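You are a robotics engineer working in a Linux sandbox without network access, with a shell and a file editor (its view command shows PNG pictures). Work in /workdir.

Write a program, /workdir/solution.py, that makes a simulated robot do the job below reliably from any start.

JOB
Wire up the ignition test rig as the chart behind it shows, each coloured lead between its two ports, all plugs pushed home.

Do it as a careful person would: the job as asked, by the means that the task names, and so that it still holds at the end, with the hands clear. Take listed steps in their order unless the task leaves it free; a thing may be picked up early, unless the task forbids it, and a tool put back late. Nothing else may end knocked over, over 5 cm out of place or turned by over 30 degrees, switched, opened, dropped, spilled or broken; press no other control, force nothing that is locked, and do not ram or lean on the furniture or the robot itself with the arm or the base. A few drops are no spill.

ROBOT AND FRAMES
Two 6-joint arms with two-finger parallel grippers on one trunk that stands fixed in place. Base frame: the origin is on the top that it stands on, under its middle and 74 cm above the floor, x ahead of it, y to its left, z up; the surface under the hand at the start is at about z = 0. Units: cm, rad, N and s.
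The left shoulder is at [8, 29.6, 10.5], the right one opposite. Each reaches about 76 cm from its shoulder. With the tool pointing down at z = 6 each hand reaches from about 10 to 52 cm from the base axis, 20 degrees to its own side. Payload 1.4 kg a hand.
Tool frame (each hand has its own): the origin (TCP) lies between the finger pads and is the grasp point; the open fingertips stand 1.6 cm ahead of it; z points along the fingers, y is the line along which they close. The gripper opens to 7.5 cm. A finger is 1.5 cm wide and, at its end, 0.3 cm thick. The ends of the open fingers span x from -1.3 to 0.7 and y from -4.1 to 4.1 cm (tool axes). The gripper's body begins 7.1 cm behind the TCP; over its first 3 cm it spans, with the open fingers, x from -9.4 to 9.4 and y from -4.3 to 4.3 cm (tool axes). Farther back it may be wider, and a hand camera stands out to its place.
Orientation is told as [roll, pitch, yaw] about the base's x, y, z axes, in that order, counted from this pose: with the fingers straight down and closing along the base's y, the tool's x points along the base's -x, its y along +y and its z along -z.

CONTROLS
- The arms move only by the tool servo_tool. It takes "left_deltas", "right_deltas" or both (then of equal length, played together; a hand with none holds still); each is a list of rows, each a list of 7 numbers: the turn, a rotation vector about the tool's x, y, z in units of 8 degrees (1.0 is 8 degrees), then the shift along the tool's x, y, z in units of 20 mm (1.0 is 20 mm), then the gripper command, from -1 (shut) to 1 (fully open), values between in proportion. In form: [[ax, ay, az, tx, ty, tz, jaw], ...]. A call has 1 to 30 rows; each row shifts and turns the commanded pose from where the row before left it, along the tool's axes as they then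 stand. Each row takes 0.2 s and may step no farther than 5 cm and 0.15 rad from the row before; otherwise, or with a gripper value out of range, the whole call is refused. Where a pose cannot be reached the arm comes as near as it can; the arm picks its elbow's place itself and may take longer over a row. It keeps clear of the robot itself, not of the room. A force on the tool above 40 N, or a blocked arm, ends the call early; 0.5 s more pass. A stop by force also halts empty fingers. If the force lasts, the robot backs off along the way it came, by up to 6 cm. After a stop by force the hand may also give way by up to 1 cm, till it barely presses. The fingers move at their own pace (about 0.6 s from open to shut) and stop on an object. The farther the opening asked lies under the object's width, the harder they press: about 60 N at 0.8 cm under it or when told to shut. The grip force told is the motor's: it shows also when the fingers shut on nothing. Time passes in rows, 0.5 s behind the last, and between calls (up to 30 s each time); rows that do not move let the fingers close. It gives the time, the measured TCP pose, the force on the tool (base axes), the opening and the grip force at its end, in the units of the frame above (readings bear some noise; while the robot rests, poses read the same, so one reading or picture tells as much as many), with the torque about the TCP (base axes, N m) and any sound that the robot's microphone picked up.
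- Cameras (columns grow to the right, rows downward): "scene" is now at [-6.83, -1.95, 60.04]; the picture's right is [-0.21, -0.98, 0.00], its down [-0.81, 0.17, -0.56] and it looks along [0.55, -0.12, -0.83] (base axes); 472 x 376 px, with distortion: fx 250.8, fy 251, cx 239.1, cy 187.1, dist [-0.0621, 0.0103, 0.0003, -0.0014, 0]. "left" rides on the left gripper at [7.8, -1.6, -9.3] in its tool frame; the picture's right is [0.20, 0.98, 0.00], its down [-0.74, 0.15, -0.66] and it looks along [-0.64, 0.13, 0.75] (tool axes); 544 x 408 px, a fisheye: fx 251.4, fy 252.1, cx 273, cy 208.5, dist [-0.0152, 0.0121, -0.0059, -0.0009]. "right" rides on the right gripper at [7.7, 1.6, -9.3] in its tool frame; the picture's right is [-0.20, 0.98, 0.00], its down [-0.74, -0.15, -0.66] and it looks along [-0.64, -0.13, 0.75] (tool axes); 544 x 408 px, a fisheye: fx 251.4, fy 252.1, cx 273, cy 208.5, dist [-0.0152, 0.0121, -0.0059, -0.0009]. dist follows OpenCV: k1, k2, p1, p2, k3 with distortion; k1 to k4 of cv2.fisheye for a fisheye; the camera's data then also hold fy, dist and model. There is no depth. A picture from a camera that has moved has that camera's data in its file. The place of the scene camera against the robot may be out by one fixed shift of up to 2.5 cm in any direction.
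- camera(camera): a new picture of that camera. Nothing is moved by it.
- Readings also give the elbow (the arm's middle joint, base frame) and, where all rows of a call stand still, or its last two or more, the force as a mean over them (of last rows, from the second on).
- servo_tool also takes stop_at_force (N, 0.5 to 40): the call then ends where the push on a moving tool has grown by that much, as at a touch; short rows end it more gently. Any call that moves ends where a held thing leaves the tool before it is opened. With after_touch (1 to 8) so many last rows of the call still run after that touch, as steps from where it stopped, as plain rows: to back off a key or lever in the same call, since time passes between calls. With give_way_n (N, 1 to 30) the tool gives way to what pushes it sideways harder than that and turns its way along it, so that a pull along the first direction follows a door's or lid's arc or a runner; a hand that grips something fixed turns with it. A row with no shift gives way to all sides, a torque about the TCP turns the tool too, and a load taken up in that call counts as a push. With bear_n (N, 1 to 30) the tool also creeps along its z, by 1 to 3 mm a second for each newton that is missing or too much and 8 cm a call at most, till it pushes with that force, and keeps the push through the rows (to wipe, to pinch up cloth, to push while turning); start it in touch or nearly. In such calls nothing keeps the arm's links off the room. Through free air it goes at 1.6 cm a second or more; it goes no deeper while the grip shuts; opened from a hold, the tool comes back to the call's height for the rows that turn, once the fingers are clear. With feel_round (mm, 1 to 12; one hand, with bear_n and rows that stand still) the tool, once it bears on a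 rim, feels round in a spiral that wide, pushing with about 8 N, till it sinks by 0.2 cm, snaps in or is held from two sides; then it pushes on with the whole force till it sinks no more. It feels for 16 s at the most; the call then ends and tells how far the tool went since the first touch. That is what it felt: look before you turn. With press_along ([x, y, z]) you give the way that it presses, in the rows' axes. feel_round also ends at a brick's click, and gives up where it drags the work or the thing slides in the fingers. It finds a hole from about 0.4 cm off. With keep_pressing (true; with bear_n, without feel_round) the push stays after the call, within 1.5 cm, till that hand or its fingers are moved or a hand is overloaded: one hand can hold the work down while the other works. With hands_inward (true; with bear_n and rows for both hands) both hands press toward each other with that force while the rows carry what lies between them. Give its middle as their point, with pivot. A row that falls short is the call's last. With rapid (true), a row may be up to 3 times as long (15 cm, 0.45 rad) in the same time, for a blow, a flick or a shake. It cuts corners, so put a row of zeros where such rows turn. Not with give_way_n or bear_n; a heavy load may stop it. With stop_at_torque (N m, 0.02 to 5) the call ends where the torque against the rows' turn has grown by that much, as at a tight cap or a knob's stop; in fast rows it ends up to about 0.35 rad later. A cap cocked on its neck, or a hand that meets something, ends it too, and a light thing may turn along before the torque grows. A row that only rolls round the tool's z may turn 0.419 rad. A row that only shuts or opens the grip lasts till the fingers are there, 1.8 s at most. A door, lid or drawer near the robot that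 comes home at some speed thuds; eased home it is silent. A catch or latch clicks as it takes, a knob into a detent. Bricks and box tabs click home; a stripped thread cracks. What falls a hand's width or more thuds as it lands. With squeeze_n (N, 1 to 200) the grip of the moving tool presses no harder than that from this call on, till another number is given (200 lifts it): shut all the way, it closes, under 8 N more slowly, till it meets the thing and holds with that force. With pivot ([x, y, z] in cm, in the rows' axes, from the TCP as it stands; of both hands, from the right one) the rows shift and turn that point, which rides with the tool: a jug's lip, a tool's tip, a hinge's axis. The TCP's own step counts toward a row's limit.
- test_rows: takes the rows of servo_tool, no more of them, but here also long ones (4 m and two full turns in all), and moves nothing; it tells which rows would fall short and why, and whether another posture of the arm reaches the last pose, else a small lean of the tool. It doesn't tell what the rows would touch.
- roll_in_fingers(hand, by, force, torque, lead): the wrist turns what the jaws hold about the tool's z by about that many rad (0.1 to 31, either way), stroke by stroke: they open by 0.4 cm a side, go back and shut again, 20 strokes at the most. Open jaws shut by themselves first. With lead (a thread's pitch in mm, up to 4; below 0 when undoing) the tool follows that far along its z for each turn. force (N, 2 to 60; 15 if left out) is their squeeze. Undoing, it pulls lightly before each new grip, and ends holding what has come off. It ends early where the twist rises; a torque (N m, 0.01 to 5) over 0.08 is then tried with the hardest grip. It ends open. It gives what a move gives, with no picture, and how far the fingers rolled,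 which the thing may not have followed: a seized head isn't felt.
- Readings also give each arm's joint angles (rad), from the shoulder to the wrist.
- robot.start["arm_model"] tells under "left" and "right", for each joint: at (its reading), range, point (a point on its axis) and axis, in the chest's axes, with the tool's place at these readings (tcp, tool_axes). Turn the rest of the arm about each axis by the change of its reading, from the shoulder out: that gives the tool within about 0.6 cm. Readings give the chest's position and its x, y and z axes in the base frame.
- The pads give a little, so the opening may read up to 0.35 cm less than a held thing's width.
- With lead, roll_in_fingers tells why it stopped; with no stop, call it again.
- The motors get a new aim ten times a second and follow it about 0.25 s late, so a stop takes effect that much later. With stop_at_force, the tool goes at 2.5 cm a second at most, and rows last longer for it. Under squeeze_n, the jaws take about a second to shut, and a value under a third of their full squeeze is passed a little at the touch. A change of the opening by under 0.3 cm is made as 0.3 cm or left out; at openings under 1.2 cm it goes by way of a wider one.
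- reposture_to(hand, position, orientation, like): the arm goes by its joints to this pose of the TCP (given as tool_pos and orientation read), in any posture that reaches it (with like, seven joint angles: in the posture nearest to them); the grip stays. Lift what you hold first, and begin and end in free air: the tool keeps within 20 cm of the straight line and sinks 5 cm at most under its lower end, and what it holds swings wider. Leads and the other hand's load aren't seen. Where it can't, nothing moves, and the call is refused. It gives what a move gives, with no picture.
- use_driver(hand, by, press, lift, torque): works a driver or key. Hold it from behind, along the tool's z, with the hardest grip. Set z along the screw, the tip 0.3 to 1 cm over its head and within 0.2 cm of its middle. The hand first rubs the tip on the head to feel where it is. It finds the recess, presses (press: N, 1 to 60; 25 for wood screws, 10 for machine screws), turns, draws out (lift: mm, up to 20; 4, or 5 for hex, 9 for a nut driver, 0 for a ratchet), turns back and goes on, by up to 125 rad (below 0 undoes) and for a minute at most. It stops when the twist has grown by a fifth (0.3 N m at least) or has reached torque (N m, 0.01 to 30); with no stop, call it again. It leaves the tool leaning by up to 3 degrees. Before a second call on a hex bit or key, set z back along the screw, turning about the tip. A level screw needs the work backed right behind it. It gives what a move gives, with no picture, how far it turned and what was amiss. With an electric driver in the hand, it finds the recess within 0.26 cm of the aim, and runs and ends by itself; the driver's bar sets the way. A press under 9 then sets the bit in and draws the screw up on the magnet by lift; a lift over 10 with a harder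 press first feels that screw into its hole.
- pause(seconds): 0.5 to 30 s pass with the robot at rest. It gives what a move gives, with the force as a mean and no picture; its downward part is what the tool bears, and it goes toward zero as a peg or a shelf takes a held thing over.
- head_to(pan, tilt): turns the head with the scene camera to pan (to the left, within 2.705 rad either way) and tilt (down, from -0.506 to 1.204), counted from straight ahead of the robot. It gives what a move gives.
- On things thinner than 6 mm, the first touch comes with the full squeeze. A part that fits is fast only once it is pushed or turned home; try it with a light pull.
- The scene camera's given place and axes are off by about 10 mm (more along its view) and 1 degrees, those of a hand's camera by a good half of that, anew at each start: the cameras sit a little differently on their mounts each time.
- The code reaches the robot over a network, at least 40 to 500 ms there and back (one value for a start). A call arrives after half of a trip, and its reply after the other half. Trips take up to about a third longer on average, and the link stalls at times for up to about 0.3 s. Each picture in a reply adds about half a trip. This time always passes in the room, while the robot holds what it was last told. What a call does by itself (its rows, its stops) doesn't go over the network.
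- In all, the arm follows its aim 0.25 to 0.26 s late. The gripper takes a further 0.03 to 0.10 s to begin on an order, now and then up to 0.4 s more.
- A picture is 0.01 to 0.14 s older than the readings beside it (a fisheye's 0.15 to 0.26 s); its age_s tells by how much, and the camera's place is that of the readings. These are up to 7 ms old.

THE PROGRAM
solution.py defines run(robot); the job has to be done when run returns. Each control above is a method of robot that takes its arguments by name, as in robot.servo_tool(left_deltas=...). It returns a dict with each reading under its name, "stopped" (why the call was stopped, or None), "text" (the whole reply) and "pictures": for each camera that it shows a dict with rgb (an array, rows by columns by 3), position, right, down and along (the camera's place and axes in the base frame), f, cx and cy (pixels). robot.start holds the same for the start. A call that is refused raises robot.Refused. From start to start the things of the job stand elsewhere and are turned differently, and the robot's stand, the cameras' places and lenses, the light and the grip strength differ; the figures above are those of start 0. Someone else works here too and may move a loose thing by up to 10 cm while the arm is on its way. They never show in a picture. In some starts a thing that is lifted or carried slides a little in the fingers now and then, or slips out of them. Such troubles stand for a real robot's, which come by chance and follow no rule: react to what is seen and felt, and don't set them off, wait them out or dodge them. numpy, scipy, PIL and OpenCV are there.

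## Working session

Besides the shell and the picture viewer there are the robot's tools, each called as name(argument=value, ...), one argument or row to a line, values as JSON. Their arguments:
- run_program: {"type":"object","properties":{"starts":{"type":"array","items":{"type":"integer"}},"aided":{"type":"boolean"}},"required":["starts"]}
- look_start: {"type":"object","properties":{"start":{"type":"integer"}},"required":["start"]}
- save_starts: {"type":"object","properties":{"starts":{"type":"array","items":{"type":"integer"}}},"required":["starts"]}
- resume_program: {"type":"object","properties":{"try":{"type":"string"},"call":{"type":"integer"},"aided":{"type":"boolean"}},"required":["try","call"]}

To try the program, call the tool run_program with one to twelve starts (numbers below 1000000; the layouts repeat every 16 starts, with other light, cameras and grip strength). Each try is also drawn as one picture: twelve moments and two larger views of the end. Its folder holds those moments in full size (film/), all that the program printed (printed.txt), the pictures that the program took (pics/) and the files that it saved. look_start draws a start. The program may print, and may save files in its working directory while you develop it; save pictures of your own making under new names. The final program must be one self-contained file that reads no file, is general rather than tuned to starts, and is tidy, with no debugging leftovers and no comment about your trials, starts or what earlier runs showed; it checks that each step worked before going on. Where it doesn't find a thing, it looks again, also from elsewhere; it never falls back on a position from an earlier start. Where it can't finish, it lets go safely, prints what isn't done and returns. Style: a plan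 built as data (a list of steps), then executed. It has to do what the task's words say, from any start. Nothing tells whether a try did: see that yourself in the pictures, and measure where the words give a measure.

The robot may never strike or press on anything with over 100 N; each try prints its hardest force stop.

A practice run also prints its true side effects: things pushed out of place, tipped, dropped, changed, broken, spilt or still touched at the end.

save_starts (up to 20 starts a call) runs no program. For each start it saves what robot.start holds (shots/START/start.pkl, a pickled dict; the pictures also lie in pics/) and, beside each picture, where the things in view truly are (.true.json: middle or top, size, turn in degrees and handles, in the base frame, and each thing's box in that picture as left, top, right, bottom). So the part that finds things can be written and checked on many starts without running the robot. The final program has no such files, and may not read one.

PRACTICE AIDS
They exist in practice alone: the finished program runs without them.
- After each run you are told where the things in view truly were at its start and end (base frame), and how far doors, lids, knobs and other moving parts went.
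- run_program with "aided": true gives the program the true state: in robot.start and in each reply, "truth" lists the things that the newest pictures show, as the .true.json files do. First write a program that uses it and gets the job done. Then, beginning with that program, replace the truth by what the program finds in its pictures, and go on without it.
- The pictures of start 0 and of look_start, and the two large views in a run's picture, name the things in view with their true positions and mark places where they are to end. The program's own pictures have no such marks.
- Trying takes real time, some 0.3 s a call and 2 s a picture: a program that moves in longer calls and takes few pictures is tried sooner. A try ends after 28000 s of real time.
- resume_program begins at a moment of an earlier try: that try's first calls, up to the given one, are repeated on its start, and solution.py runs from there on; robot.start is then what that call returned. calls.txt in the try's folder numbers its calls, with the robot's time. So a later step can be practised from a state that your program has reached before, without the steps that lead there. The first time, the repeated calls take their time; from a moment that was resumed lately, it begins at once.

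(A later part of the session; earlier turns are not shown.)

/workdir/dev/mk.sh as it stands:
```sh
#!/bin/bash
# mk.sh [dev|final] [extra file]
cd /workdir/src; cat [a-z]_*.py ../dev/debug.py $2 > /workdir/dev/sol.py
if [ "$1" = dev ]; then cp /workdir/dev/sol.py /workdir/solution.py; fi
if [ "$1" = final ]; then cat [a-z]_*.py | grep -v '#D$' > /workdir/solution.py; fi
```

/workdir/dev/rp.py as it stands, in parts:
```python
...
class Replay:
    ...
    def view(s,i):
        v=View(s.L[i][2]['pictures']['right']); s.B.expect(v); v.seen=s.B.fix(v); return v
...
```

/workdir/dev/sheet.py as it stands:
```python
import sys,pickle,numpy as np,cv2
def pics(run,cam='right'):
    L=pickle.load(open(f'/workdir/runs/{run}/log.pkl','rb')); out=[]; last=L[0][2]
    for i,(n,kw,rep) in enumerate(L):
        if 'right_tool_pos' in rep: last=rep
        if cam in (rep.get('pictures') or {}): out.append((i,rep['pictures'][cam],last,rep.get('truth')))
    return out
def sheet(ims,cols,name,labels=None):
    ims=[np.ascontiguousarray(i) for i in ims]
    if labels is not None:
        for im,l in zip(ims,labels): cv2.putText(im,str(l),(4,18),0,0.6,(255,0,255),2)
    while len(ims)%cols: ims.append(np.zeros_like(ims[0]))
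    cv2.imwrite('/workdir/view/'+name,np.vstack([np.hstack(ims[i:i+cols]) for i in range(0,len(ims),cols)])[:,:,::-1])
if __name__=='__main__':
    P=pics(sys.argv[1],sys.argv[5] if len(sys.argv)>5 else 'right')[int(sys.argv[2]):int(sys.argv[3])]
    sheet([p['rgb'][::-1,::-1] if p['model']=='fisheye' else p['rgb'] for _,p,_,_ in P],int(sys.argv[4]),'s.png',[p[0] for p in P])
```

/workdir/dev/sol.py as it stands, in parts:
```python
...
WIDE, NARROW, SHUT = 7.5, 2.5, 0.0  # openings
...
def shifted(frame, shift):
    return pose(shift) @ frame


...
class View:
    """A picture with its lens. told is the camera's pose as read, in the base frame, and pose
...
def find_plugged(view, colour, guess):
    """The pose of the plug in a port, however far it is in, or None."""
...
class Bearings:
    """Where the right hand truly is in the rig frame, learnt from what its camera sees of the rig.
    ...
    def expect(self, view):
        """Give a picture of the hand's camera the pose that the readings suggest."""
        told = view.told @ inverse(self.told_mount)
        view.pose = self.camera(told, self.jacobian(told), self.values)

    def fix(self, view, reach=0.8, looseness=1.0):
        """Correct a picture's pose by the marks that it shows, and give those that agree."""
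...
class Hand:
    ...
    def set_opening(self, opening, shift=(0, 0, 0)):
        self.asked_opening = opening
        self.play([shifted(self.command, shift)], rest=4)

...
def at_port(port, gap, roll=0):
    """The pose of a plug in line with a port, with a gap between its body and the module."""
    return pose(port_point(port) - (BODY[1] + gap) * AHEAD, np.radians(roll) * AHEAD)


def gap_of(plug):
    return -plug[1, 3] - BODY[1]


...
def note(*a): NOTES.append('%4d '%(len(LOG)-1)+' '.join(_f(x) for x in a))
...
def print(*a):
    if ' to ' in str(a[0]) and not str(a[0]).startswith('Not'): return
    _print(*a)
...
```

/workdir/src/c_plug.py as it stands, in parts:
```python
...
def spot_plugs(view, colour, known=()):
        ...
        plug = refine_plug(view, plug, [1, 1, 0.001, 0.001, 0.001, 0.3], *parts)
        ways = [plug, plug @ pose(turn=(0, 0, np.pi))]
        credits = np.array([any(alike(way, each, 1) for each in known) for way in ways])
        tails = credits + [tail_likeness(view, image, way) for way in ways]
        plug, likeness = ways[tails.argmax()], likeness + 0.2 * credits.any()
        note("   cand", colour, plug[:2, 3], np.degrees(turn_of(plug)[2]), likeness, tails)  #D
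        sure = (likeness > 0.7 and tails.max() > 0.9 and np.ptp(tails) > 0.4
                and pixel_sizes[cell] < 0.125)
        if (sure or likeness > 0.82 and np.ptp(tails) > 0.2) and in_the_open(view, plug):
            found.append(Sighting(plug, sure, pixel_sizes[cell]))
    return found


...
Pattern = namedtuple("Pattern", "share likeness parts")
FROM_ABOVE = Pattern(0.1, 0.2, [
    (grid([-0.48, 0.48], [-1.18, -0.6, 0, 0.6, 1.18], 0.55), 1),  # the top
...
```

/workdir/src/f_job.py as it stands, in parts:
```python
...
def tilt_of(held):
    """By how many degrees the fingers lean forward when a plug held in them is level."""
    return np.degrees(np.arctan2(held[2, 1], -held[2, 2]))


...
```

```bash
cd /workdir/src; cat f_job.py
```

```text
# ---------------------------------------------------------------- the job

def grip(tilt, roll=0, yaw=0):
    """The hand's pose in the frame of a plug that it takes from the bench. A yaw turns it about
    the middle of the pads, which lies the farther ahead the less the fingers lean."""
    hand = stance(0, 0, 0, tilt, 0, roll)
    lower_finger = (NARROW / 2 + 0.2) * abs(hand[2, 1])
    hand = shifted(hand, (0, -0.45, 0.06 - BODY[2] + lower_finger) - place(hand, FINGERTIP))
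    middle = (0.2 - tilt / 60) * AHEAD
    return pose(middle, np.radians(yaw) * UP) @ shifted(hand, -middle)


def tilt_of(held):
    """By how many degrees the fingers lean forward when a plug held in them is level."""
    return np.degrees(np.arctan2(held[2, 1], -held[2, 2]))


def between_pads(held):
    """A plug's pose in the tool frame once the pads have centred it and laid it parallel to them."""
    along = unit(held[:3, 1] * [1, 0, 1])
    return pose(held[:3, 3] * [1, 0, 1], turn_of(np.array([-AHEAD, along, np.cross(-AHEAD, along)]).T))


def at_port(port, gap, roll=0):
    """The pose of a plug in line with a port, with a gap between its body and the module."""
    return pose(port_point(port) - (BODY[1] + gap) * AHEAD, np.radians(roll) * AHEAD)


def gap_of(plug):
    return -plug[1, 3] - BODY[1]


class Job:
    TRIES = 4
    SURVEY = [(9, -12, 13.5, 15), (22, -10, 13, 20, -20), (26, -7, 9, 40), (14, -7, 9, 40),
              (0, -7, 9, 40), (-4, -12, 14, 10), (-16, -7, 9, 40), (-20, -10, 14, 10, 20),
              (-27, -6, 9, 35)]
    LOOKOUTS = grid([-30, -15, 0, 12, 24], [-10, -22])
    GRIPS = sorted(grid([40, 25, 10, -5, -20], [0, -10, 10, -20, 20, -30, 30], [0, 20, -20]),
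                   key=lambda each: 0.8 * (each[0] < 40) - each[0] / 20
                   + (each[1] / 14) ** 2 + abs(each[2]) / 14)
    STRADDLES = [(0, NARROW), (0.3, 2.0), (0, 3.5), (0.9, 2.0), (-0.6, 2.0)]
    ROLLS = (0, 10, -10, 20, 30, 40, 50)
    PROBES = 0.2 * np.array([(0, 0), (0, 0), (0, 1), (0, -1), (1, 0), (-1, 0)])
    WIGGLE = np.array([(0, -0.1), (0, -0.35), (0, 0.15), (0.4, -0.1), (-0.4, -0.1), (0, -0.1)])
    MOST_LOAD = 30  # N

    def __init__(self, robot):
        self.robot = robot
        self.hand = self.bearings = None
        self.held = None  # the pose of the plug in the fingers, in the tool frame
        self.overview = None  # the last picture of the bench before a port
        self.doubted = []  # where a plug was seen, but was not there on a closer look
        self.used_spots = []  # where the plug for the present port has been laid down
        self.connected = set()

    def find_rig(self):
        """Find the rig with the scene camera, turning the head if need be."""
        start = self.robot.start
        rig = spot_rig(View(start["pictures"]["scene"]))
        for pan in (-0.3, 0.3, -0.8, 0.8):
            if rig is None:
                self.robot.head_to(pan=pan, tilt=0.9)
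                rig = spot_rig(View(self.robot.camera(camera="scene")["pictures"]["scene"]))
        if rig is None:
            raise Trouble("the rig is not seen")
        mount = inverse(told_pose(start)) @ View(start["pictures"]["right"]).told
        self.bearings = Bearings(Kinematics(start), rig, mount)
        self.hand = Hand(self.robot, self.bearings, self.connected)

    def survey(self):
        """Look along the rig to learn where it, the hand and the fingers truly are."""
        bearings, views = self.bearings, []
        for spot in self.SURVEY:
            if not self.hand.travel(stance(*spot)):
                note("survey skip", spot)  #D
                continue
            view = self.hand.picture()
            if not views:
                view.pose = match_colours(view)
            bearings.fix(view, *((1.8, 8) if len(views) < 3 else (1.0, 3)))
            seen = bearings.fix(view, 0.6, 3)
            note("survey", spot, len(seen))  #D
            if len(seen) >= (2 if views else 4):
                bearings.learn(view, seen)
                views.append(view)
        if len(views) < 4:
            raise Trouble("the ports are not seen")
        bearings.mount = find_mount(views, bearings.mount)
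        note("values", bearings.values[:2], np.degrees(bearings.values[2:9]), bearings.values[9:12], np.degrees(bearings.values[12:]))  #D
        for view in views:
            bearings.expect(view)
            bearings.fix(view)
        for module in MODULES:
            front = np.array([module.middle, -15, 5])
            nearest = min(views, key=lambda each: np.linalg.norm(each.pose[:3, 3] - front))
            bearings.marks += label_marks(nearest, module)
        note("marks", len(bearings.marks))  #D

    def wire(self, inner, outer):
        """Connect a pair of leads. The inner one comes first unless the outer hinders it, as the
        outer, once connected, hangs over the bench where the inner one's plugs lie."""
        order = [inner, outer]
        if self.connected.isdisjoint(CHART[inner] + CHART[outer]):
            with suppress(Trouble):
                view = self.look_from(np.mean([PORTS[port] for port in CHART[outer]]), -21)
                if view and hinders(view, outer, inner):
                    order.reverse()
        note("ORDER", *order)  #D
        for colour in order:
            for port in CHART[inner] if colour == inner else self.shorter_way_first(outer):
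                self.connect(colour, port)

    def shorter_way_first(self, colour):
        """A lead's ports in the order that drags it about least."""
        ports = sorted(CHART[colour], key=PORTS.get)
        if self.connected.isdisjoint(ports):
            with suppress(Trouble):
                plugs = sorted(self.search(colour, 2, ports), key=lambda plug: plug[0, 3])
                if apart(plugs[-1], at_port(ports[1], 0)) < apart(plugs[0], at_port(ports[0], 0)):
                    ports.reverse()
        return ports

    def connect(self, colour, port):
        """See to it that a plug of a colour is home in a port: it was heard to snap in and is seen
        close to the module, or it is seen hard against it."""
        self.hand.snapped = port in self.connected
        self.connected.discard(port)
        for tries_left in range(self.TRIES, -1, -1):
            try:
                self.let_go(colour, port)
                gap = self.inspect(colour, port)
                note("INSPECT", colour, port, gap)  #D
                if gap is not None and gap < (0.2 if self.hand.snapped else 0.02):
                    self.connected.add(port)
                    break
                if tries_left and gap is None:
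                    self.pick(colour, self.find(colour, port))
                    self.press(self.enter(colour, port), (11, 14, 17, 20, 23, 26, 29))
                elif tries_left:
                    self.press(self.take_at_port(port, gap), (8, 14, 19, 23, 26, 29, 32, 32))
                    if not self.hand.snapped:
                        self.pull_out("the plug does not go home")
            except Trouble as trouble:
                note("TROUBLE", trouble)  #D
                print(f"{colour} to {port}: {trouble}")
        self.doubted, self.used_spots = [], []

    def inspect(self, colour, port):
        """The gap between a module and the plug in one of its ports, or None if there is no plug."""
        self.hand.asked_opening = WIDE
        x = PORTS[port]
        places = [(x, -6, 11, 10), (x - 2, -7, 11, 20, -20), (x - 7, -8, 11, 20, -30),
                  (x - 3, -7, 9, 35)]
        if not any(self.hand.travel(stance(*each)) for each in places):
            self.hand.come_free()
            raise Trouble("the port is out of reach")
        view = self.overview = self.hand.look()
        if find_mark(view, ring_mark(port), 0.3) is not None:
            return None
        plug = find_plugged(view, colour, at_port(port, 0.3))
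        if plug is not None: note_plug(colour, plug, self)  #D
        return None if plug is None else gap_of(plug)

    def look_from(self, x, y):
        """A picture from above a place on the bench, or None if the arm cannot get there."""
        self.hand.asked_opening = WIDE
        if any(self.hand.travel(stance(x, y, *each)) for each in ((12, 5), (11, 20), (11, 20, -30))):
            return self.hand.look()
        return None

    def search(self, colour, count, ports):
        """The poses of a count of loose plugs, looked for from more and more places near ports."""
        seen, middle = [], np.mean([PORTS[port] for port in ports])
        for x, y in sorted(self.LOOKOUTS, key=lambda each: np.hypot(each[0] - middle, each[1] + 5)):
            if view := self.look_from(x, y):
                seen = distinct(seen + spot_plugs(view, colour))
            else:  #D
                note("lookout skip", x, y)  #D
            doubts = [2 * (not each.sure) + any(apart(each.pose, gone) < 1.5 for gone in self.doubted)
                      for each in seen]
            if doubts.count(0) >= count:
                break
        if not seen:
            raise Trouble("no plug is seen")
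        return [seen[index].pose for index in np.argsort(doubts, kind="stable")[:count]]

    def find(self, colour, port):
        """The pose of the loose plug that lies on the port's side of its lead."""
        other, = set(CHART[colour]) - {port}
        ports = [port] if other in self.connected else [port, other]
        return max(self.search(colour, len(ports), ports),
                   key=lambda plug: plug[0, 3] * (PORTS[port] - PORTS[other]))

    def pick(self, colour, plug):
        """Take a plug from the bench, at the tilt for plugging it in if the arm can, and draw it
        back from under any lead that hangs over its pin."""
        hand = self.hand
        hand.set_opening(NARROW)
        for angles in self.GRIPS:
            grasp = grip(*angles)
            if hand.travel(*approach(plug @ grasp, 4.5 * UP)):
                break
        else:
            self.drag_clear(plug, "the plug is out of reach")
        note("PICK", colour, plug[:2, 3], np.degrees(turn_of(plug)[2]), "grip", angles.astype(int))  #D
        plug = self.straddle(colour, plug, grasp)
        self.close_on(plug, sink=(hand.asked_opening / 2 - BODY[0]) * abs(grasp[2, 1]))
        for drawn in (pose((0, -3, 1.2)), pose((0, -2, 2), (-0.45, 0, 0))):
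            if hand.slide(plug @ drawn @ inverse(self.held)):
                note("DRAWN", drawn[1, 3])  #D
                break

    def straddle(self, colour, plug, grasp):
        """Set the fingers down on both sides of a plug, but above a lead that lies along it, and
        give its pose. If a finger lands on something, try another place or opening."""
        hand = self.hand
        for along, opening in self.STRADDLES:
            plug = self.confirm(colour, plug)
            note_plug(colour, plug, self)  #D
            goal = plug @ shifted(grasp, along * AHEAD)
            if not hand.reaches(goal):
                break
            hand.asked_opening = opening
            hand.settle(shifted(goal, 1.6 * UP), 0.15)
            height = hand.touch_down(goal[2, 3])
            if height < 1:
                if flanked(hand.view, plug, colour):
                    note("FLANKED", height)  #D
                    hand.settle(shifted(goal, max(height + 0.2, 0.65) * UP), 0.1)
                return plug
            note("BLOCKED", along, opening)  #D
            hand.steer(shifted(hand.where(), 3.2 * UP))
        self.drag_clear(plug, "there is no room for the fingers")

    def drag_clear(self, plug, reason):
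        """Drag a plug toward the open bench with the shut fingers on its top, and give this try up."""
        hand = self.hand
        hand.set_opening(SHUT)
        top = np.array([plug[0, 3], min(plug[1, 3], PLATE_EDGE - BODY[0]), 2 * BODY[2]])
        pull = 4 * unit((np.clip(top[0], -25, 27), -9, top[2]) - top)
        for tilt, yaw in grid([42, 10, -20], [0, 30, -30]):
            goal = stance(0, 0, 0, tilt, yaw)
            goal = shifted(goal, top - place(goal, FINGERTIP))
            if hand.travel(*approach(goal, 2 * UP), shifted(goal, pull)):
                note("DRAG", top, pull, tilt, yaw)  #D
                hand.look()
                hand.settle(shifted(goal, 1.2 * UP), 0.15)
                hand.touch_down(goal[2, 3])
                hand.steer(shifted(hand.where(), -0.6 * UP))
                hand.steer(shifted(hand.where(), pull), 0.4)
                hand.rise()
                break
        raise Trouble(reason)

    def confirm(self, colour, plug):
        """The exact pose of a plug that the hand hovers over, if it still lies there. One that is
        missed here, found again and missed again is hidden by a lead, and is taken on trust."""
        for rise in (0, 3):
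            if rise:
                self.hand.steer(shifted(self.hand.where(), rise * UP))
            for each in spot_plugs(self.hand.look(), colour, [plug]):
                if each.sure and alike(each.pose, plug, 2):
                    return each.pose
        if any(alike(plug, each, 1) for each in self.doubted):
            return plug
        self.doubted.append(plug)
        raise Trouble("the plug is gone")

    def close_on(self, plug, sink=0.0):
        """Shut the fingers on a plug; rolled fingers sink meanwhile, to stay down on the bench."""
        self.held = between_pads(inverse(self.hand.where()) @ shifted(plug, sink * UP))
        self.hand.set_opening(SHUT, -sink * UP)
        note("closed", self.hand.opening)  #D
        if not self.holds_plug():
            raise Trouble("the fingers did not get the plug")

    def holds_plug(self):
        return self.hand.asked_opening == SHUT and abs(self.hand.opening - 2 * BODY[0] + 0.1) < 0.25

    def watch(self, colour, least=1.0):
        """Look how the plug sits in the fingers now, and give its pose. It has not slid if its
        rear end, which shows best, has shifted by fewer than least pixels."""
        view = self.hand.look()
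        hand = self.hand.where()
        plug = find_held(view, colour, hand @ between_pads(self.held))
        if plug is None or not self.holds_plug():
            raise Trouble("the plug has slipped")
        if carries(view, plug, NEIGHBOUR[colour]):
            self.pull_out("another lead is caught on the plug")
        now, before = (view.pixels(place(each, -BODY[1] * AHEAD)) for each in (plug, hand @ self.held))
        note("   moved", np.linalg.norm(now - before), tilt_of(inverse(hand) @ plug) - tilt_of(self.held))  #D
        if np.linalg.norm(now - before) >= least:
            self.held = inverse(hand) @ check_depth(view, colour, plug)
        note_plug(colour, hand @ self.held, self)  #D
        return hand @ self.held

    def well_held(self):
        """Whether the fingers hold the plug firmly and will stay off the module when it is home."""
        _, along, height = place(inverse(self.held), FINGERTIP)
        note("   held", tilt_of(self.held), along, height)  #D
        return 34 < tilt_of(self.held) < 56 and -1.1 < along < 0.25 and height < 0.15

    def carry(self, colour, port):
        """Bring the plug near its port, rolled as far as the arm needs, and give its pose at home.
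        It is looked at beside the port, where the ring is not behind it."""
        for _ in range(3):
            tilt = tilt_of(self.held)
            if not 34 < tilt < 56:
                break
            for roll in self.ROLLS:
                home = at_port(port, 0, roll)
                way = approach(home @ inverse(self.held), -3 * AHEAD)
                if self.hand.travel(shifted(way[0], (1.8, -1, 0.6)), *way):
                    break
            else:
                raise Trouble("the port is out of reach")
            note("CARRY", roll)  #D
            self.watch(colour, 0)
            if abs(tilt_of(self.held) - tilt) < 4:
                return home
        raise Trouble("the plug has to be taken anew")

    def enter(self, colour, port):
        """Bring the pin into a port as far as it goes easily, and give the plug's pose at home."""
        hand = self.hand
        home = self.carry(colour, port)
        hand.snapped = False
        for across, up in self.PROBES:
            def before(gap):
                return shifted(home, (across, -gap, up)) @ inverse(self.held)

            note("probe", across, up)  #D
            hand.steer(before(PIN_LENGTH + 1.2))
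            for margin, tolerance in ((0.7, 0.08), (0.4, 0.05)):
                if not self.well_held():
                    raise Trouble("the plug has slid in the fingers")
                hand.settle(before(PIN_LENGTH + margin), tolerance, (1, 0, 1))
                self.watch(colour)
            hand.settle(before(PIN_LENGTH + 0.2), 0.05, (1, 0, 1))
            for depth in (0.2, 0.6):
                hand.steer(before(PIN_LENGTH - depth))
                e = difference(hand.where(), before(PIN_LENGTH - depth)); note("      in", depth, e[:3], np.degrees(e[3:]))  #D
            for force in (4, 8):
                hand.push(before(0), force, self.WIGGLE * force / 8)
            if hand.snapped or gap_of(self.watch(colour)) < PIN_LENGTH - 0.35:
                return home
            hand.push(before(0), 0, [(0, 0)])
        self.pull_out("the pin does not find the port")

    def take_at_port(self, port, gap):
        """Take hold of a plug that is not yet home, with the wrist low for a harder push."""
        hand = self.hand
        hand.asked_opening = NARROW
        for tilt, roll in grid([52, 46, 40], self.ROLLS):
            plug = at_port(port, gap, roll)
            if hand.travel(*approach(plug @ grip(tilt), 3 * plug[:3, 2])):
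                break
        else:
            raise Trouble("the port is out of reach")
        note("REGRIP", tilt, roll)  #D
        hand.look()
        hand.settle(plug @ grip(tilt), 0.1)
        hand.snapped = False
        self.close_on(plug)
        return at_port(port, 0, roll)

    def press(self, home, forces):
        """Push the plug in harder and harder, wiggling it, till it snaps, and then seat it."""
        hand, goal = self.hand, home @ inverse(self.held)
        with suppress(Trouble):
            for force in forces:
                hand.push(goal, force, self.WIGGLE)
                if hand.load > self.MOST_LOAD:
                    break
                if hand.snapped:
                    hand.push(goal, min(force + 3, 23), self.WIGGLE / 2)
                    break
        hand.push(goal, 0, [(0, 0)])

    def pull_out(self, reason):
        """Draw the plug back from its port, and give this try up."""
        self.hand.steer(shifted(self.hand.where(), -4 * AHEAD), 0.3)
        raise Trouble(reason)

    def let_go(self, colour, port):
        """Leave what the fingers hold in its port or on the bench, and lift the hand off it."""
        hand = self.hand
        if self.holds_plug():
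            plug = hand.where() @ self.held
            if gap_of(plug) > PIN_LENGTH - 0.3 or apart(plug, at_port(port, 0)) > 2:
                self.lay_down(colour, port)
        if hand.asked_opening == SHUT:
            hand.set_opening(NARROW)
        with suppress(Trouble):
            hand.rise()

    def lay_down(self, colour, port):
        """Lay the plug on a free spot near its port, pointing at the rig, where it is easy to take."""
        hand, tilt = self.hand, np.clip(tilt_of(self.held), -5, 40)
        spots = grid(PORTS[port] + np.arange(-12, 13), [-7, -8.5, -10, -12], 0)
        costs = (np.linalg.norm(spots - (PORTS[port], -7.5, 0), axis=1)
                 + 150 * clutter(self.overview, set(CHART) - {colour}, spots)
                 + 6 * sum(np.linalg.norm(spots - each, axis=1) < 2.5 for each in self.used_spots))
        lowest = np.vstack([FINGERTIP, place(self.held, grid(0, [-BODY[1], BODY[1]], -BODY[2]))])
        for x, y, _ in spots[np.argsort(costs)]:
            goal = stance(x, y, 0, tilt)
            goal = shifted(goal, -place(goal, lowest)[:, 2].min() * UP)
            if hand.travel(*approach(goal, 2 * UP), pose((x - 1, y + 1, BODY[2])) @ grip(40)):
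                note("LAY", x, y, tilt)  #D
                self.used_spots.append((x, y, 0))
                hand.look()
                hand.settle(shifted(goal, 1.2 * UP), 0.3)
                break
        else:
            hand.come_free()
            goal = shifted(hand.where(), -place(hand.where(), lowest)[:, 2].min() * UP)
            hand.steer(shifted(goal, 2 * UP))
        hand.touch_down(goal[2, 3])

    def withdraw(self):
        """Open the hand and take it well away from the leads."""
        if self.hand is not None:
            self.hand.set_opening(NARROW)
            self.hand.come_free()
            self.hand.asked_opening = WIDE
            self.hand.travel(stance(0, -12, 13, 10))


def make_plan():
    """The steps, each a method of Job with its arguments. The leads come round three times, to
    check them, and to make up for what another lead was in the way of."""
    wiring = [(Job.wire, inner, outer) for inner, outer in PAIRS]
    return [(Job.find_rig,), (Job.survey,), *wiring * 3, (Job.withdraw,)]


def run(robot):
    job = Job(robot)
    try:
        for step, *arguments in make_plan():
            step(job, *arguments)
    except (Trouble, robot.Refused) as trouble:
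        print("Gave up:", trouble)
        with suppress(Trouble, robot.Refused):
            job.withdraw()
    missing = [f"{colour} to {port}" for colour, ports in CHART.items() for port in ports
               if port not in job.connected]
    print("Not connected: " + ", ".join(missing) if missing else "All leads are connected.")
```

```bash
cd /workdir/dev; cat rp.py y15.py y17.py y18.py debug.py sm.py; ls /workdir /workdir/*/ | head -80
```

```text
import sys,pickle,importlib
import sol
from sol import *
from sheet import sheet
np.set_printoptions(suppress=True,linewidth=200,precision=2)
class Replay:
    def __init__(s,run):
        s.L,s.X,b=pickle.load(open(f'/workdir/runs/{run}/log.pkl','rb'))
        s.B=Bearings(Kinematics(s.L[0][2]),np.eye(4),b['told_mount']); s.B.values=b['values']; s.B.mount=b['mount']; s.B.marks=[Mark(*m) for m in b['marks']]
        s.notes=open(f'/workdir/runs/{run}/notes.txt').read().split('\n')
    def view(s,i):
        v=View(s.L[i][2]['pictures']['right']); s.B.expect(v); v.seen=s.B.fix(v); return v
    def hand(s,v): return v.pose@inverse(s.B.mount)
def show(v): return (np.clip(v.rgb/2,0,1)**.8*255).astype(np.uint8)
def crop(v,point,half=45,z=4,plugs=(),im=None):
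    c=np.round(v.pixels(np.array(point,float))).astype(int); im=show(v) if im is None else im
    if im.ndim==2: im=np.repeat((np.clip(im,0,1)*255).astype(np.uint8)[...,None],3,2)
    im=cv2.getRectSubPix(im,(2*half+1,2*half+1),tuple(map(float,c))); im=cv2.resize(im,None,fx=z,fy=z,interpolation=cv2.INTER_CUBIC)
    for p,col in zip(plugs,[(255,0,255),(0,255,255),(0,255,0)]):
        pts,n,w=outline(BODY,BODY_ROUNDING,place(inverse(p),[v.pose[:3,3]]),5); pts=np.vstack([pts[0][w[0]>0],[[0,2.7,0],[0,-1.3,0],[0,-2.3,0]]])
        for q in v.pixels(place(p,pts)): cv2.circle(im,tuple(np.round((q-c+half+.5)*z-.5).astype(int)),1,col,-1)
    return im[::-1,::-1]
if __name__=='__main__':
    R=Replay(sys.argv[1]); ids=[int(x) for x in sys.argv[2].split(',')]
    ims=[]
    for i in ids:
        v=R.view(i); im=show(v).copy()
        for p,q in v.seen: cv2.circle(im,tuple(np.round(q).astype(int)),3,(255,0,255),1)
        ims.append(im[::-1,::-1])
    sheet(ims,min(3,len(ims)),'s.png',ids)
import glob
from multiprocessing import Pool
from rp import *
import sol
def one(d):
    run=d.split('/')[-1]; R=Replay(run); out=[]
    for l in R.notes:
        w=l.split()
        if len(w)>2 and w[1]=='INSPECT':
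            i=int(w[0]); colour=w[2]; port=' '.join(w[3:5]); v=R.view(i); sol.NOTES.clear()
            ring=find_mark(v, ring_mark(port), 0.3) is not None
            p=find_plugged(v,colour,at_port(port,.3)); like=float(sol.NOTES[-1].split()[-1])
            out.append((run,i,colour,ring,np.nan if w[-1]=='None' else float(w[-1]),np.nan if p is None else gap_of(p),like))
    return out
with Pool(2) as P: O=sum(P.map(one,sorted(glob.glob('/workdir/runs/02[57]*')),1),[])
A=np.array([o[4:] for o in O]); has=~np.isnan(A[:,0])
print(len(O),has.sum(),'like present',np.quantile(A[has,2],[0,.01,.1,.5]),'absent',np.quantile(A[~has,2],[.5,.9,1]),'dgap',np.nanquantile(A[has,1]-A[has,0],[0,.01,.5,.99,1]))
for o in O:
    if np.isnan(o[4])!=np.isnan(o[5]) or abs(o[4]-o[5])>.06: print(o)
import glob,pickle,re
from sol import *
T=[];F=[]
for d in sorted(glob.glob('/workdir/runs/02[0257]*')):
    L,X,b=pickle.load(open(d+'/log.pkl','rb')); n=int(d.split('start')[1]); rig=pose((37.75,-11.75,0) if n%16==5 else (41.3,-15.3,0),(0,0,-np.pi/4))
    for l in open(d+'/notes.txt'):
        if ' cand ' not in l: continue
        w=re.sub(r'[\[\]]',' ',l).split(); i=int(w[0]); x,y,yaw,like,t1,t2=map(float,w[3:9])
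        tr=[place(inverse(rig),t['centre']) for t in L[i][2].get('truth') or [] if t['name']==w[2]+' plug']
        near=any(np.hypot(t[0]-x,t[1]-y)<1.8 and t[2]<2.5 for t in tr); plugged=any(t[2]>2.5 and abs(t[0]-x)<9 for t in tr) and y>-4
        sure=like>.7 and max(t1,t2)>.9 and abs(t1-t2)>.4
        if y<-1 and not sure and abs(t1-t2)>.2: (T if near else F).append((like,plugged,w[2][0],d[-12:],i,x,y))
for lo,hi in((.7,.75),(.75,.82),(.82,2)): print(lo,hi,'true',sum(lo<t[0]<=hi for t in T),'false',sum(lo<t[0]<=hi and not t[1] for t in F),'plugged',sum(lo<t[0]<=hi and t[1] for t in F))
print([t[2:] for t in F if .75<t[0]<=.82 and not t[1]][:12])
from rp import *
import sol,sol_old
ims=[];lab=[]
for run,i in [('025_start21',580),('025_start31',510),('027_start37',623),('025_start24',192),('027_start40',180),('025_start29',539)]:
    R=Replay(run); v=R.view(i); port=[l for l in R.notes if l.startswith('%4d INSPECT'%i)][0].split(); port=' '.join(port[3:5])
    print(run,i,port,[round(gap_of(sol_old.find_plugged(v,'green',at_port(port,g))),2) for g in(.1,.2,.3,.4,.5)],[round(gap_of(find_plugged(v,'green',at_port(port,g))),2) for g in(.1,.2,.3,.4,.5)])
    ims.append(crop(v,at_port(port,0)[:3,3],32,4,[sol_old.find_plugged(v,'green',at_port(port,.3)),find_plugged(v,'green',at_port(port,.3))])); lab.append(run[9:])
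sheet(ims,6,'s.png',lab)

# ---- dev only
import pickle as _pk, traceback as _tb, time as _time
NOTES=[]; LAST={}; LOG=[]; EXTRA=[]
def _f(x):
    if isinstance(x,(float,np.floating)): return '%.2f'%x
    if isinstance(x,(np.ndarray,list)) and len(x) and isinstance(x[0],(float,np.floating)): return '['+' '.join('%.2f'%v for v in x)+']'
    return str(x)
def note(*a): NOTES.append('%4d '%(len(LOG)-1)+' '.join(_f(x) for x in a))
def note_plug(colour,plug,job):
    rig=job.bearings.rig(); tr=[t for t in LOG[-1][2].get('truth') or [] if t['name']==colour+' plug']
    s=''
    if tr:
        c=place(plug,0.2*AHEAD); t=min(tr,key=lambda t:np.linalg.norm(place(inverse(rig),t['centre'])-c))
        s=['truth',place(inverse(rig),t['centre']),t['yaw'],t['tilt']]
    EXTRA.append((len(LOG)-1,colour,plug,job.held))
    note('   plug',plug[:3,3],np.degrees(turn_of(plug)),*s)
class _Log:
    def __init__(s,robot):
        s.r=robot; LOG.append(('start',{},robot.start)); s.start=robot.start; s.Refused=robot.Refused
    def __getattr__(s,name):
        def f(**kw):
            rep=getattr(s.r,name)(**kw); LOG.append((name,kw,rep))
            if 'right_tool_pos' in rep: LAST.update(rep)
            return rep
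        return f
_print=print
def print(*a):
    if ' to ' in str(a[0]) and not str(a[0]).startswith('Not'): return
    _print(*a)
_run=run; _Job=Job.__init__; JOBS=[]
def _init(self,robot): _Job(self,robot); JOBS.append(self)
Job.__init__=_init
def run(robot):
    t=_time.time()
    try: _run(_Log(robot))
    except Exception: print(_tb.format_exc()[-900:])
    finally:
        print('calls',len(LOG),'pics',sum(n=='camera' for n,_,_ in LOG),'clock',LAST.get('clock'),'real %.0f'%(_time.time()-t),'troubles',sum('TROUBLE' in n for n in NOTES))
        open('notes.txt','w').write('\n'.join(NOTES)+'\n')
        b=JOBS[0].bearings
        _pk.dump((LOG,EXTRA,b and dict(values=b.values,mount=b.mount,told_mount=b.told_mount,marks=[tuple(m) for m in b.marks])),open('log.pkl','wb'))
import sys,re,glob
for d in sorted(sum([glob.glob(f'/workdir/runs/{a}') for a in sys.argv[1:]],[]),key=lambda d:(d.split('/')[-1][:3],int(d.split('start')[1]))):
    out=[]; pre=[]; cur=None; last=None
    for l in open(d+'/notes.txt'):
        w=l.split()
        if len(w)<2: continue
        if w[1]=='INSPECT':
            key=w[2][0]+':'+w[4]
            if key!=cur: out.append('\n   '+key if w[-1]=='None' or cur is None or 1 else key); cur=key
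            if w[-1]!='None': out.append('gap='+w[-1])
        elif w[1]=='PICK': out.append('@%s pick(%s)'%(w[0],re.sub(r'\.\d+|[\[\]]','',' '.join(w[3:])).replace(' grip 40 0 0','').replace('  ',' ')))
        elif w[1]=='TROUBLE': out.append('!%s:%s'%(w[0],' '.join(w[2:])))
        elif w[1]=='STOP': out.append('STOP'+' '.join(w[2:])[20:110])
        elif w[1]=='LAY': out.append('lay(%s,%s)'%(w[2],w[3]))
        elif w[1]=='CARRY' and w[2]!='0': out.append('roll'+w[2])
        elif w[1]=='REGRIP': out.append('regrip'+w[2]+'/'+w[3])
        elif w[1]=='ORDER' and w[2] in ('green','yellow'): pre.append(w[2]+'-first')
        elif w[1]=='BLOCKED': out.append('blocked')
        elif w[1] in('FLANKED','DRAG'): out.append(w[1].lower())
        elif w[1]=='probe': out.append('p')
        elif w[1]=='push':
            if w[3]=='True' and last!='True': out.append('snap'+w[2])
            last=w[3]
    lines=' '.join(out).split('\n')
    clean=[re.fullmatch(r'\s*\w:\w+ (@\d+ pick\([-\d ]+\) p snap(\d+) )?gap=(-?0.[01]\d)\s*',x) for x in lines[1:]]
    print(d.split('/')[-1],*pre,'clean:',' '.join('%s/%s'%(m[2],m[3]) for m in clean if m and m[2]))
    for x,m in zip(lines[1:],clean):
        if not m: print(x[:600])
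/workdir:
dev
pics
runs
shots
solution.py
src
start0
view

/workdir/dev/:
al.py
allplugs.py
ba.py
ba_003_start0.pkl
cam.py
cases.py
cg.py
cg2.py
cg3.py
cr.py
cr2.py
crop.py
data.py
debug.py
e1.py
e2.py
e3.py
e4.py
e5.py
e6.py
e7.py
e8.py
e9.py
explib.py
h1.py
h2.py
h3.py
h4.py
l1.py
lay.py
mk.sh
mkres.py
rp.py
sheet.py
sm.py
sol.py
sol_old.py
start0.py
t1.py
t2.py
t3.py
t4.py
t5.py
t6.py
t7.py
t8.py
t9.py
v1.py
v2.py
v3.py
v4.py
v5.py
v6.py
w1.py
w2.py
w3.py
x1.py
x2.py
x3.py
x4.py
x5.py
x6.py
y1.py
y10.py
y11.py
y12.py
y13.py
y14.py
y15.py
```

```bash
cd /workdir/dev; ./mk.sh; cat > y19.py <<'E'
import glob,collections
from rp import *
import sol,sol_old
C=collections.Counter()
for d in sorted(glob.glob('/workdir/runs/02[57]*')):
    run=d.split('/')[-1]; R=Replay(run)
    for n,l in enumerate(R.notes):
        w=l.split()
        if len(w)>2 and w[1]=='look':
            nxt=[x.split()[1] for x in R.notes[n+1:n+5] if x.split() and x.split()[0]==w[0]]
            if int(w[2])<=1: C[(w[2],'INSPECT' if 'INSPECT' in nxt else (nxt[0] if nxt else '-'))]+=1
        if len(w)>2 and w[1]=='INSPECT' and w[-1]!='None' and w[4]=='UNIT' and w[3]=='COIL':
            i=int(w[0]); colour=w[2]; port=' '.join(w[3:5]); v=R.view(i)
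            g=gap_of(find_plugged(v,colour,at_port(port,.3)))
            v2=View(R.L[i][2]['pictures']['right']); R.B.expect(v2); s2=sol_old.Bearings.fix(R.B,v2)
            g2=gap_of(find_plugged(v2,colour,at_port(port,.3)))
            if abs(g-float(w[-1]))>.04: print(run,i,w[-1],'new',len(v.seen),round(g,2),'old',len(s2),round(g2,2))
print(C)
E
OMP_NUM_THREADS=1 python y19.py
```

```text
025_start16 696 -0.08 new 2 -0.13 old 2 -0.13
025_start17 472 -0.05 new 2 -0.11 old 2 -0.11
025_start21 176 -0.07 new 0 0.04 old 1 -0.14
025_start21 580 -0.03 new 0 0.08 old 1 -0.08
025_start21 605 -0.03 new 0 0.09 old 1 -0.05
025_start24 192 -0.07 new 0 -0.18 old 1 -0.12
025_start26 481 -0.10 new 0 -0.16 old 1 -0.1
025_start28 434 -0.09 new 2 -0.14 old 2 -0.14
025_start29 539 -0.12 new 0 -0.04 old 1 -0.13
025_start30 470 -0.09 new 0 -0.14 old 1 -0.13
025_start30 494 -0.08 new 0 -0.19 old 1 -0.12
025_start31 234 -0.08 new 0 -0.2 old 1 -0.11
025_start31 486 -0.10 new 0 -0.15 old 1 -0.15
025_start31 510 -0.10 new 0 -0.31 old 1 -0.19
025_start46 480 -0.04 new 2 -0.08 old 2 -0.08
027_start1013 178 -0.06 new 0 -0.01 old 1 -0.08
027_start1013 561 -0.04 new 0 0.04 old 1 -0.07
027_start1013 586 -0.03 new 0 0.07 old 1 -0.04
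027_start37 183 -0.08 new 0 0.04 old 1 -0.13
027_start37 623 -0.04 new 0 0.17 old 1 -0.09
027_start37 647 -0.04 new 0 0.14 old 1 -0.08
027_start40 180 -0.07 new 0 -0.31 old 1 -0.08
027_start40 485 -0.05 new 0 -0.19 old 1 -0.11
027_start40 509 -0.04 new 0 -0.28 old 1 -0.1
027_start43 181 -0.10 new 3 -0.16 old 3 -0.16
027_start43 468 -0.09 new 0 -0.32 old 1 -0.12
027_start53 169 -0.11 new 0 -0.04 old 1 -0.14
027_start53 738 -0.02 new 0 0.12 old 1 -0.07
027_start53 762 -0.04 new 0 0.06 old 1 -0.07
027_start69 170 -0.09 new 0 0.02 old 1 -0.1
027_start69 570 -0.07 new 0 0.1 old 1 -0.07
027_start69 594 -0.05 new 0 0.08 old 1 -0.09
Counter({('1', 'INSPECT'): 34, ('1', 'cand'): 6, ('0', 'cand'): 1})
```

```bash
cd /workdir/dev; cp /tmp/src_026/d_bear.py ../src/d_bear.py; grep -h -B1 -A3 "look 1 " ../runs/02[57]*/notes.txt | grep -A2 "look 1" | grep -B1 cand | cut -c1-150 | head -20; cat y16.py y14.py; grep -h "probe" ../runs/02[0-7]*/notes.txt | awk '{print $3,$4}' | sort | uniq -c
```

```text
 331    look 1 [-0.07 -0.00 -0.38] [-0.59 0.42 0.13]
 331    cand yellow [0.89 -23.05] -74.68 0.96 [-0.05 1.25]
 331    cand yellow [8.39 -4.35] -51.51 0.61 [0.50 0.66]
--
 342    look 1 [-0.01 -0.07 -0.37] [-0.65 0.34 -0.06]
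 342    cand yellow [0.73 -22.79] -73.19 0.94 [0.00 1.19]
 342    cand yellow [6.69 -1.65] -10.26 0.77 [0.02 1.35]
--
 346    look 1 [-0.05 -0.01 -0.35] [-0.57 0.38 0.07]
 346    cand yellow [0.65 -23.34] -75.37 0.95 [-0.11 1.19]
 346    cand yellow [6.80 -2.58] 8.20 0.82 [0.11 0.30]
--
 536    look 1 [-0.01 0.24 0.40] [0.46 -0.12 0.12]
 536    cand red [-9.31 -10.68] -39.50 0.99 [-0.02 1.46]
--
 390    look 1 [-0.03 -0.04 -0.31] [-0.55 0.33 -0.00]
 390    cand yellow [0.50 -22.98] -72.64 0.93 [-0.17 0.98]
--
 512    look 1 [0.06 0.02 0.01] [0.03 -0.06 -0.15]
 512    cand red [-8.74 -11.64] 91.29 0.91 [0.31 0.23]
from y7 import *
import sol
ims=[];lab=[]
for i in [717,749,789,795,824,826,1008,1011,1014,1020,1023,1054]:
    v=view(i); sol.NOTES.clear(); f=spot_plugs(v,'red'); print(i,[(s.pose[:2,3].round(1),s.sure) for s in f],[n[16:] for n in sol.NOTES])
    ims.append(crop(v,[-28.5,-5.1,1.1] if i>1000 else [-23.5,-4,.8],32,4,[s.pose for s in f])); lab.append(i)
sheet(ims,6,'s.png',lab)
from y7 import *
import sol
ims=[];lab=[]
held=inverse(shifted(grip(40),0.15*UP))
for i in [585,595,758,763,836,849]:
    v=view(i); hand=R.hand(v); g=hand@between_pads(held); sol.NOTES.clear()
    p=find_held(v,'red',g); p=p if p is None else check_depth(v,'red',p); print(i,sol.NOTES,None if p is None else (tilt_of(inverse(hand)@p),place(inverse(p)@hand,FINGERTIP)))
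    ims.append(crop(v,g[:3,3],32,4,[x for x in(p,) if x is not None])); lab.append(i)
for c in pickle.load(open('/tmp/held.pkl','rb')):
    if (c['run'],c['i']) in(('025_start46',305),('025_start26',258),('025_start46',257),('027_start1013',352),('025_start24',323),('022_start25',229)):
        v=View(c['pic']); v.pose=c['pose']; g=c['hand']@between_pads(c['held0']); p=find_held(v,c['colour'],g)
        ims.append(crop(v,g[:3,3],32,4,[x for x in(p,g) if x is not None])); lab.append(c['run'][9:]+':%d'%c['i'])
sheet(ims,6,'s.png',lab)
      2 -0.20 0.00
      2 0.00 -0.20
    348 0.00 0.00
      4 0.00 0.20
      2 0.20 0.00
```

```bash
cd /workdir/dev; python sm.py '025*' '027*' | cut -c1-420
```

```text
025_start16 clean: 11/-0.03 14/0.00 14/-0.10 17/-0.06 17/-0.06
   g:COIL @128 pick(0 -13 -3) !140:another lead is caught on the plug lay(3.80,-7.00) @158 pick(3 -6 -6) !169:another lead is caught on the plug lay(5.80,-8.50) @187 pick(5 -7 -8) !198:another lead is caught on the plug lay(1.80,-8.50) @216 pick(1 -7 -5) p snap23 gap=-0.02 
   r:PLUS @353 pick(-11 -9 -27) p p p p p p !471:the pin does not find the port lay(-16.00,-7.00) @489 pick(-14 -6 -0) p !507:the plug has slid in the fingers lay(-14.00,-8.50) @525 pick(-13 -7 -5) p snap23 gap=0.09 
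   y:OUT @624 pick(-34 -3 11 grip 40 10 0) p snap14 gap=-0.06 
025_start17 yellow-first clean: 14/-0.04 14/-0.01 17/-0.02 20/-0.06 14/-0.04 17/-0.04 20/-0.03
   g:UNIT @150 pick(35 -5 9 grip 40 -10 -20) roll-10 p p snap11 gap=-0.10 
025_start20 yellow-first clean: 11/-0.05 14/-0.01 17/-0.02 14/-0.09 14/-0.05 14/-0.02 20/-0.05
   y:FEED @324 pick(6 -10 -61) !334:the plug has to be taken anew lay(-3.80,-7.00) @352 pick(-3 -6 1) p snap17 gap=-0.05 
025_start21 yellow-first clean: 11/0.02 17/0.02 17/-0.07 20/-0.00 14/0.04
   y:OUT @266 pick(-18 -5 -32) roll40 p snap11 gap=-0.03 
   y:FEED @330 pick(2 -22 -70 grip 40 0 -20) p p p snap14 STOPreach, approached as far as the arm can: row 1 (row 1: the arm can't take that pose from t !401:the arm was stopped gap=-0.03 
   r:BATT @420 pick(-28 -11 -11 grip 40 10 0) p !435:the plug has slid in the fingers lay(-26.00,-8.50) @455 pick(-26 -7 1) !465:the plug has to be taken anew lay(-24.00,-7.00) @485 pick(-24 -6 -1) p snap20 gap=0.04 
025_start22 clean: 11/-0.02 14/-0.00 20/-0.01 14/-0.10 17/-0.02 20/-0.10 17/-0.11
   r:BATT @245 pick(-23 -13 24 grip 40 0 20) p snap17 gap=-0.03 
025_start24 clean: 14/-0.03 14/-0.00 14/-0.07 17/-0.03 20/-0.02
   r:BATT @263 pick(-14 -20 23 grip 40 0 20) p snap14 gap=-0.00 
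   r:PLUS @313 pick(-7 -10 -55) !323:the plug has to be taken anew lay(-16.00,-7.00) @341 pick(-11 -6 -10) p snap17 gap=0.03 
   y:OUT @435 pick(-35 -6 23 grip 40 10 0) p snap17 gap=-0.03 
025_start26 clean: 11/-0.02 14/-0.01 17/-0.01 17/-0.04 23/-0.09
   g:UNIT @141 pick(31 -5 4 grip 40 -10 0) p snap11 gap=-0.08 
   r:BATT @244 pick(-16 -13 -19 grip 40 0 -20) p p gap=0.33 regrip52/0 snap14 gap=0.01 
   y:OUT @379 pick(-30 -5 -10 grip 40 0 20) p snap14 gap=-0.02 
025_start28 clean: 14/-0.05 14/-0.02 17/-0.05 11/-0.09 14/-0.01 14/-0.04 20/-0.08 14/-0.06
025_start29 clean: 17/-0.05 20/-0.03 11/-0.10 14/-0.03 17/-0.06 14/-0.08
   w:PLUG @92 pick(7 -7 27) blocked p !116:the plug has slid in the fingers lay(14.50,-7.00) @134 pick(11 -5 -1) blocked flanked p snap17 gap=-0.00 
   r:BATT @309 pick(-19 -14 -0 grip 40 0 -20) p snap17 gap=-0.06 
025_start30 clean: 11/-0.07 14/0.01 17/0.01 11/-0.09 17/-0.03 20/-0.06 14/-0.05
   r:PLUS @286 pick(-10 -17 -88) flanked p gap=0.19 regrip52/0 snap14 gap=-0.02 
025_start31 clean: 17/-0.06 11/-0.01 17/-0.05 14/-0.08 20/-0.07 23/-0.04 20/-0.05
   y:OUT @403 pick(-34 -8 15 grip 25 0 0) !412:the plug has to be taken anew lay(-30.00,-8.50) @440 pick(-29 -8 -0) p snap14 gap=-0.06 
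025_start46 clean: 11/-0.00 17/0.01 11/-0.04 11/-0.01 17/-0.02 17/-0.05
   w:SPARK @39 pick(31 -4 0 grip 40 -10 0) p snap11 gap=0.02 
   r:PLUS @292 pick(-10 -17 -88) flanked p gap=0.22 regrip52/0 snap8 gap=0.03 
027_start37 yellow-first clean: 11/-0.02 14/0.01 14/-0.08 20/-0.05
   y:OUT @280 pick(-18 -5 -32) roll40 p snap14 gap=-0.07 
   y:FEED @345 pick(2 -22 -72 grip 40 0 -20) !356:the plug has slipped lay(-3.80,-7.00) @375 pick(-3 -4 -0) p snap20 gap=-0.03 
   r:BATT @431 pick(-28 -11 -11 grip 25 0 0) !442:the plug has to be taken anew lay(-25.00,-7.00) @462 pick(-24 -6 -6) p snap23 gap=0.01 
   r:PLUS @523 pick(-8 -11 -75) blocked !536:the plug is gone @572 pick(-9 -10 -41) p snap23 gap=0.04 
027_start40 clean: 11/-0.04 14/0.00 11/-0.07 20/0.00 20/-0.06
   r:BATT @248 pick(-14 -20 23 grip 40 0 20) p snap17 gap=0.00 
   r:PLUS @291 pick(-7 -10 -54) p @340 pick(-14 -2 23 grip 40 -10 0) p snap20 gap=-0.01 
   y:OUT @440 pick(-35 -6 23 grip 40 10 0) p snap17 gap=-0.06 
027_start42 clean: 11/-0.04 17/0.01 20/-0.01 20/-0.01 20/-0.06
   g:UNIT @144 pick(31 -5 3 grip 40 -10 0) p !158:the plug has slid in the fingers lay(30.50,-7.00) @178 pick(30 -6 -2) p snap14 gap=-0.10 
   r:BATT @284 pick(-16 -13 -18 grip 40 0 -20) p snap14 gap=0.04 
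   y:OUT @391 pick(-30 -5 -8 grip 40 0 20) p snap17 gap=-0.00 
027_start43 clean: 11/-0.05 11/0.01 17/0.00 20/-0.03 14/0.01 20/-0.05 14/-0.06
   g:UNIT @141 pick(36 -7 9 grip 40 -10 -20) p snap11 gap=-0.10 
027_start44 clean: 11/-0.06 14/-0.01 17/-0.00 14/-0.08 17/-0.03 17/-0.01 23/-0.02 14/-0.01
027_start53 yellow-first clean: 11/-0.06 17/0.02 14/-0.11 20/-0.00 17/0.03
   y:OUT @259 pick(-18 -5 -32) roll30 p STOPreach, approached as far as the arm can: row 1 (row 1: the arm would meet the robot's body !278:the arm was stopped lay(-25.00,-7.00) @324 pick(-24 -5 -5) roll40 p snap17 gap=-0.02 
   y:FEED @389 pick(1 -22 -70 grip 40 0 -20) p p p p p p !543:the pin does not find the port lay(-3.80,-7.00) @561 pick(-3 -4 0) p snap20 gap=-0.04 
   r:BATT @614 pick(-28 -11 -11 grip 25 0 0) !624:the plug has to be taken anew lay(-25.00,-7.00) @642 pick(-24 -7 -4) p snap20 gap=0.01 
027_start69 yellow-first clean: 11/-0.04 11/0.01 11/-0.09 20/-0.00
   y:OUT @260 pick(-18 -5 -33) roll40 p snap14 gap=-0.05 
   y:FEED @327 pick(2 -22 -71 grip 40 0 -20) p snap20 gap=-0.07 
   r:BATT @385 pick(-28 -11 -11 grip 25 0 0) !396:the plug has to be taken anew lay(-25.00,-7.00) @414 pick(-25 -7 -7) p snap17 gap=-0.02 
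   r:PLUS @482 pick(-8 -11 -77) !485:the plug is gone @521 pick(-8 -11 -79) flanked p snap14 gap=0.06 
027_start1013 yellow-first clean: 14/-0.05 14/0.00 14/-0.06 23/-0.03 17/0.02
   y:OUT @277 pick(-18 -5 -34) roll40 p snap11 gap=-0.04 
   y:FEED @341 pick(2 -22 -70 grip 40 0 -20) !352:the plug has slipped lay(-3.80,-7.00) @372 pick(-3 -4 -1) p snap20 gap=-0.05 
   r:BATT @430 pick(-28 -11 -11 grip 40 10 20) !446:another lead is caught on the plug lay(-25.00,-7.00) @467 pick(-24 -6 -9) p snap23 gap=0.01 
```

```bash
cd /workdir/src; python - <<'E'
import re
def sub(f,a,b):
    s=open(f).read(); assert s.count(a)==1,(f,a,s.count(a)); open(f,'w').write(s.replace(a,b))
sub('c_plug.py','FROM_ABOVE = Pattern(0.1, 0.2, [','FROM_ABOVE = Pattern(0.1, 0.5, [')
sub('c_plug.py','likeness > 0.82 and','likeness > 0.75 and')
sub('f_job.py','PROBES = 0.2 * np.array([(0, 0), (0, 0), (0, 1), (0, -1), (1, 0), (-1, 0)])','PROBES = (0, 0, -0.4, 0.4)  # the heights at which the pin is tried, against the port')
sub('f_job.py','for across, up in self.PROBES:','for up in self.PROBES:')
sub('f_job.py','shifted(home, (across, -gap, up))','shifted(home, (0, -gap, up))')
sub('f_job.py','note("probe", across, up)','note("probe", up)')
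sub('f_job.py','''        back from under any lead that hangs over its pin."""
        hand = self.hand
        hand.set_opening(NARROW)
        for angles in self.GRIPS:
''','''        back from under any lead that hangs over its pin. The fingers lean less for a plug that
        keeps resting on its pin, with its rear end up."""
        hand = self.hand
        hand.set_opening(NARROW)
        propped = len(self.used_spots) > 1 and tilt_of(self.held) > self.TILTS[1]
        for angles in (each for each in self.GRIPS if each[0] < 40 or not propped):
''')
sub('f_job.py','return 34 < tilt_of(self.held) < 56 and -1.1 < along < 0.25 and height < 0.15','return self.well_tilted() and -1.1 < along < 0.25 and height < 0.15')
sub('f_job.py','''    def well_held(self):''','''    def well_tilted(self):
        return self.TILTS[0] < tilt_of(self.held) < self.TILTS[1]

    def well_held(self):''')
sub('f_job.py','''            tilt = tilt_of(self.held)
            if not 34 < tilt < 56:
                break
''','''            if not self.well_tilted():
                break
''')
sub('f_job.py','''            note("CARRY", roll)  #D
''','''            note("CARRY", roll)  #D
            tilt = tilt_of(self.held)
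''')
sub('f_job.py','''    ROLLS = (0,''','''    TILTS = (34, 56)  # at a port, between which the gripper is clear of the module and the bench
    ROLLS = (0,''')
E
cd ../dev; ./mk.sh dev; python -c "import sol"
```

```text
(no output)
```

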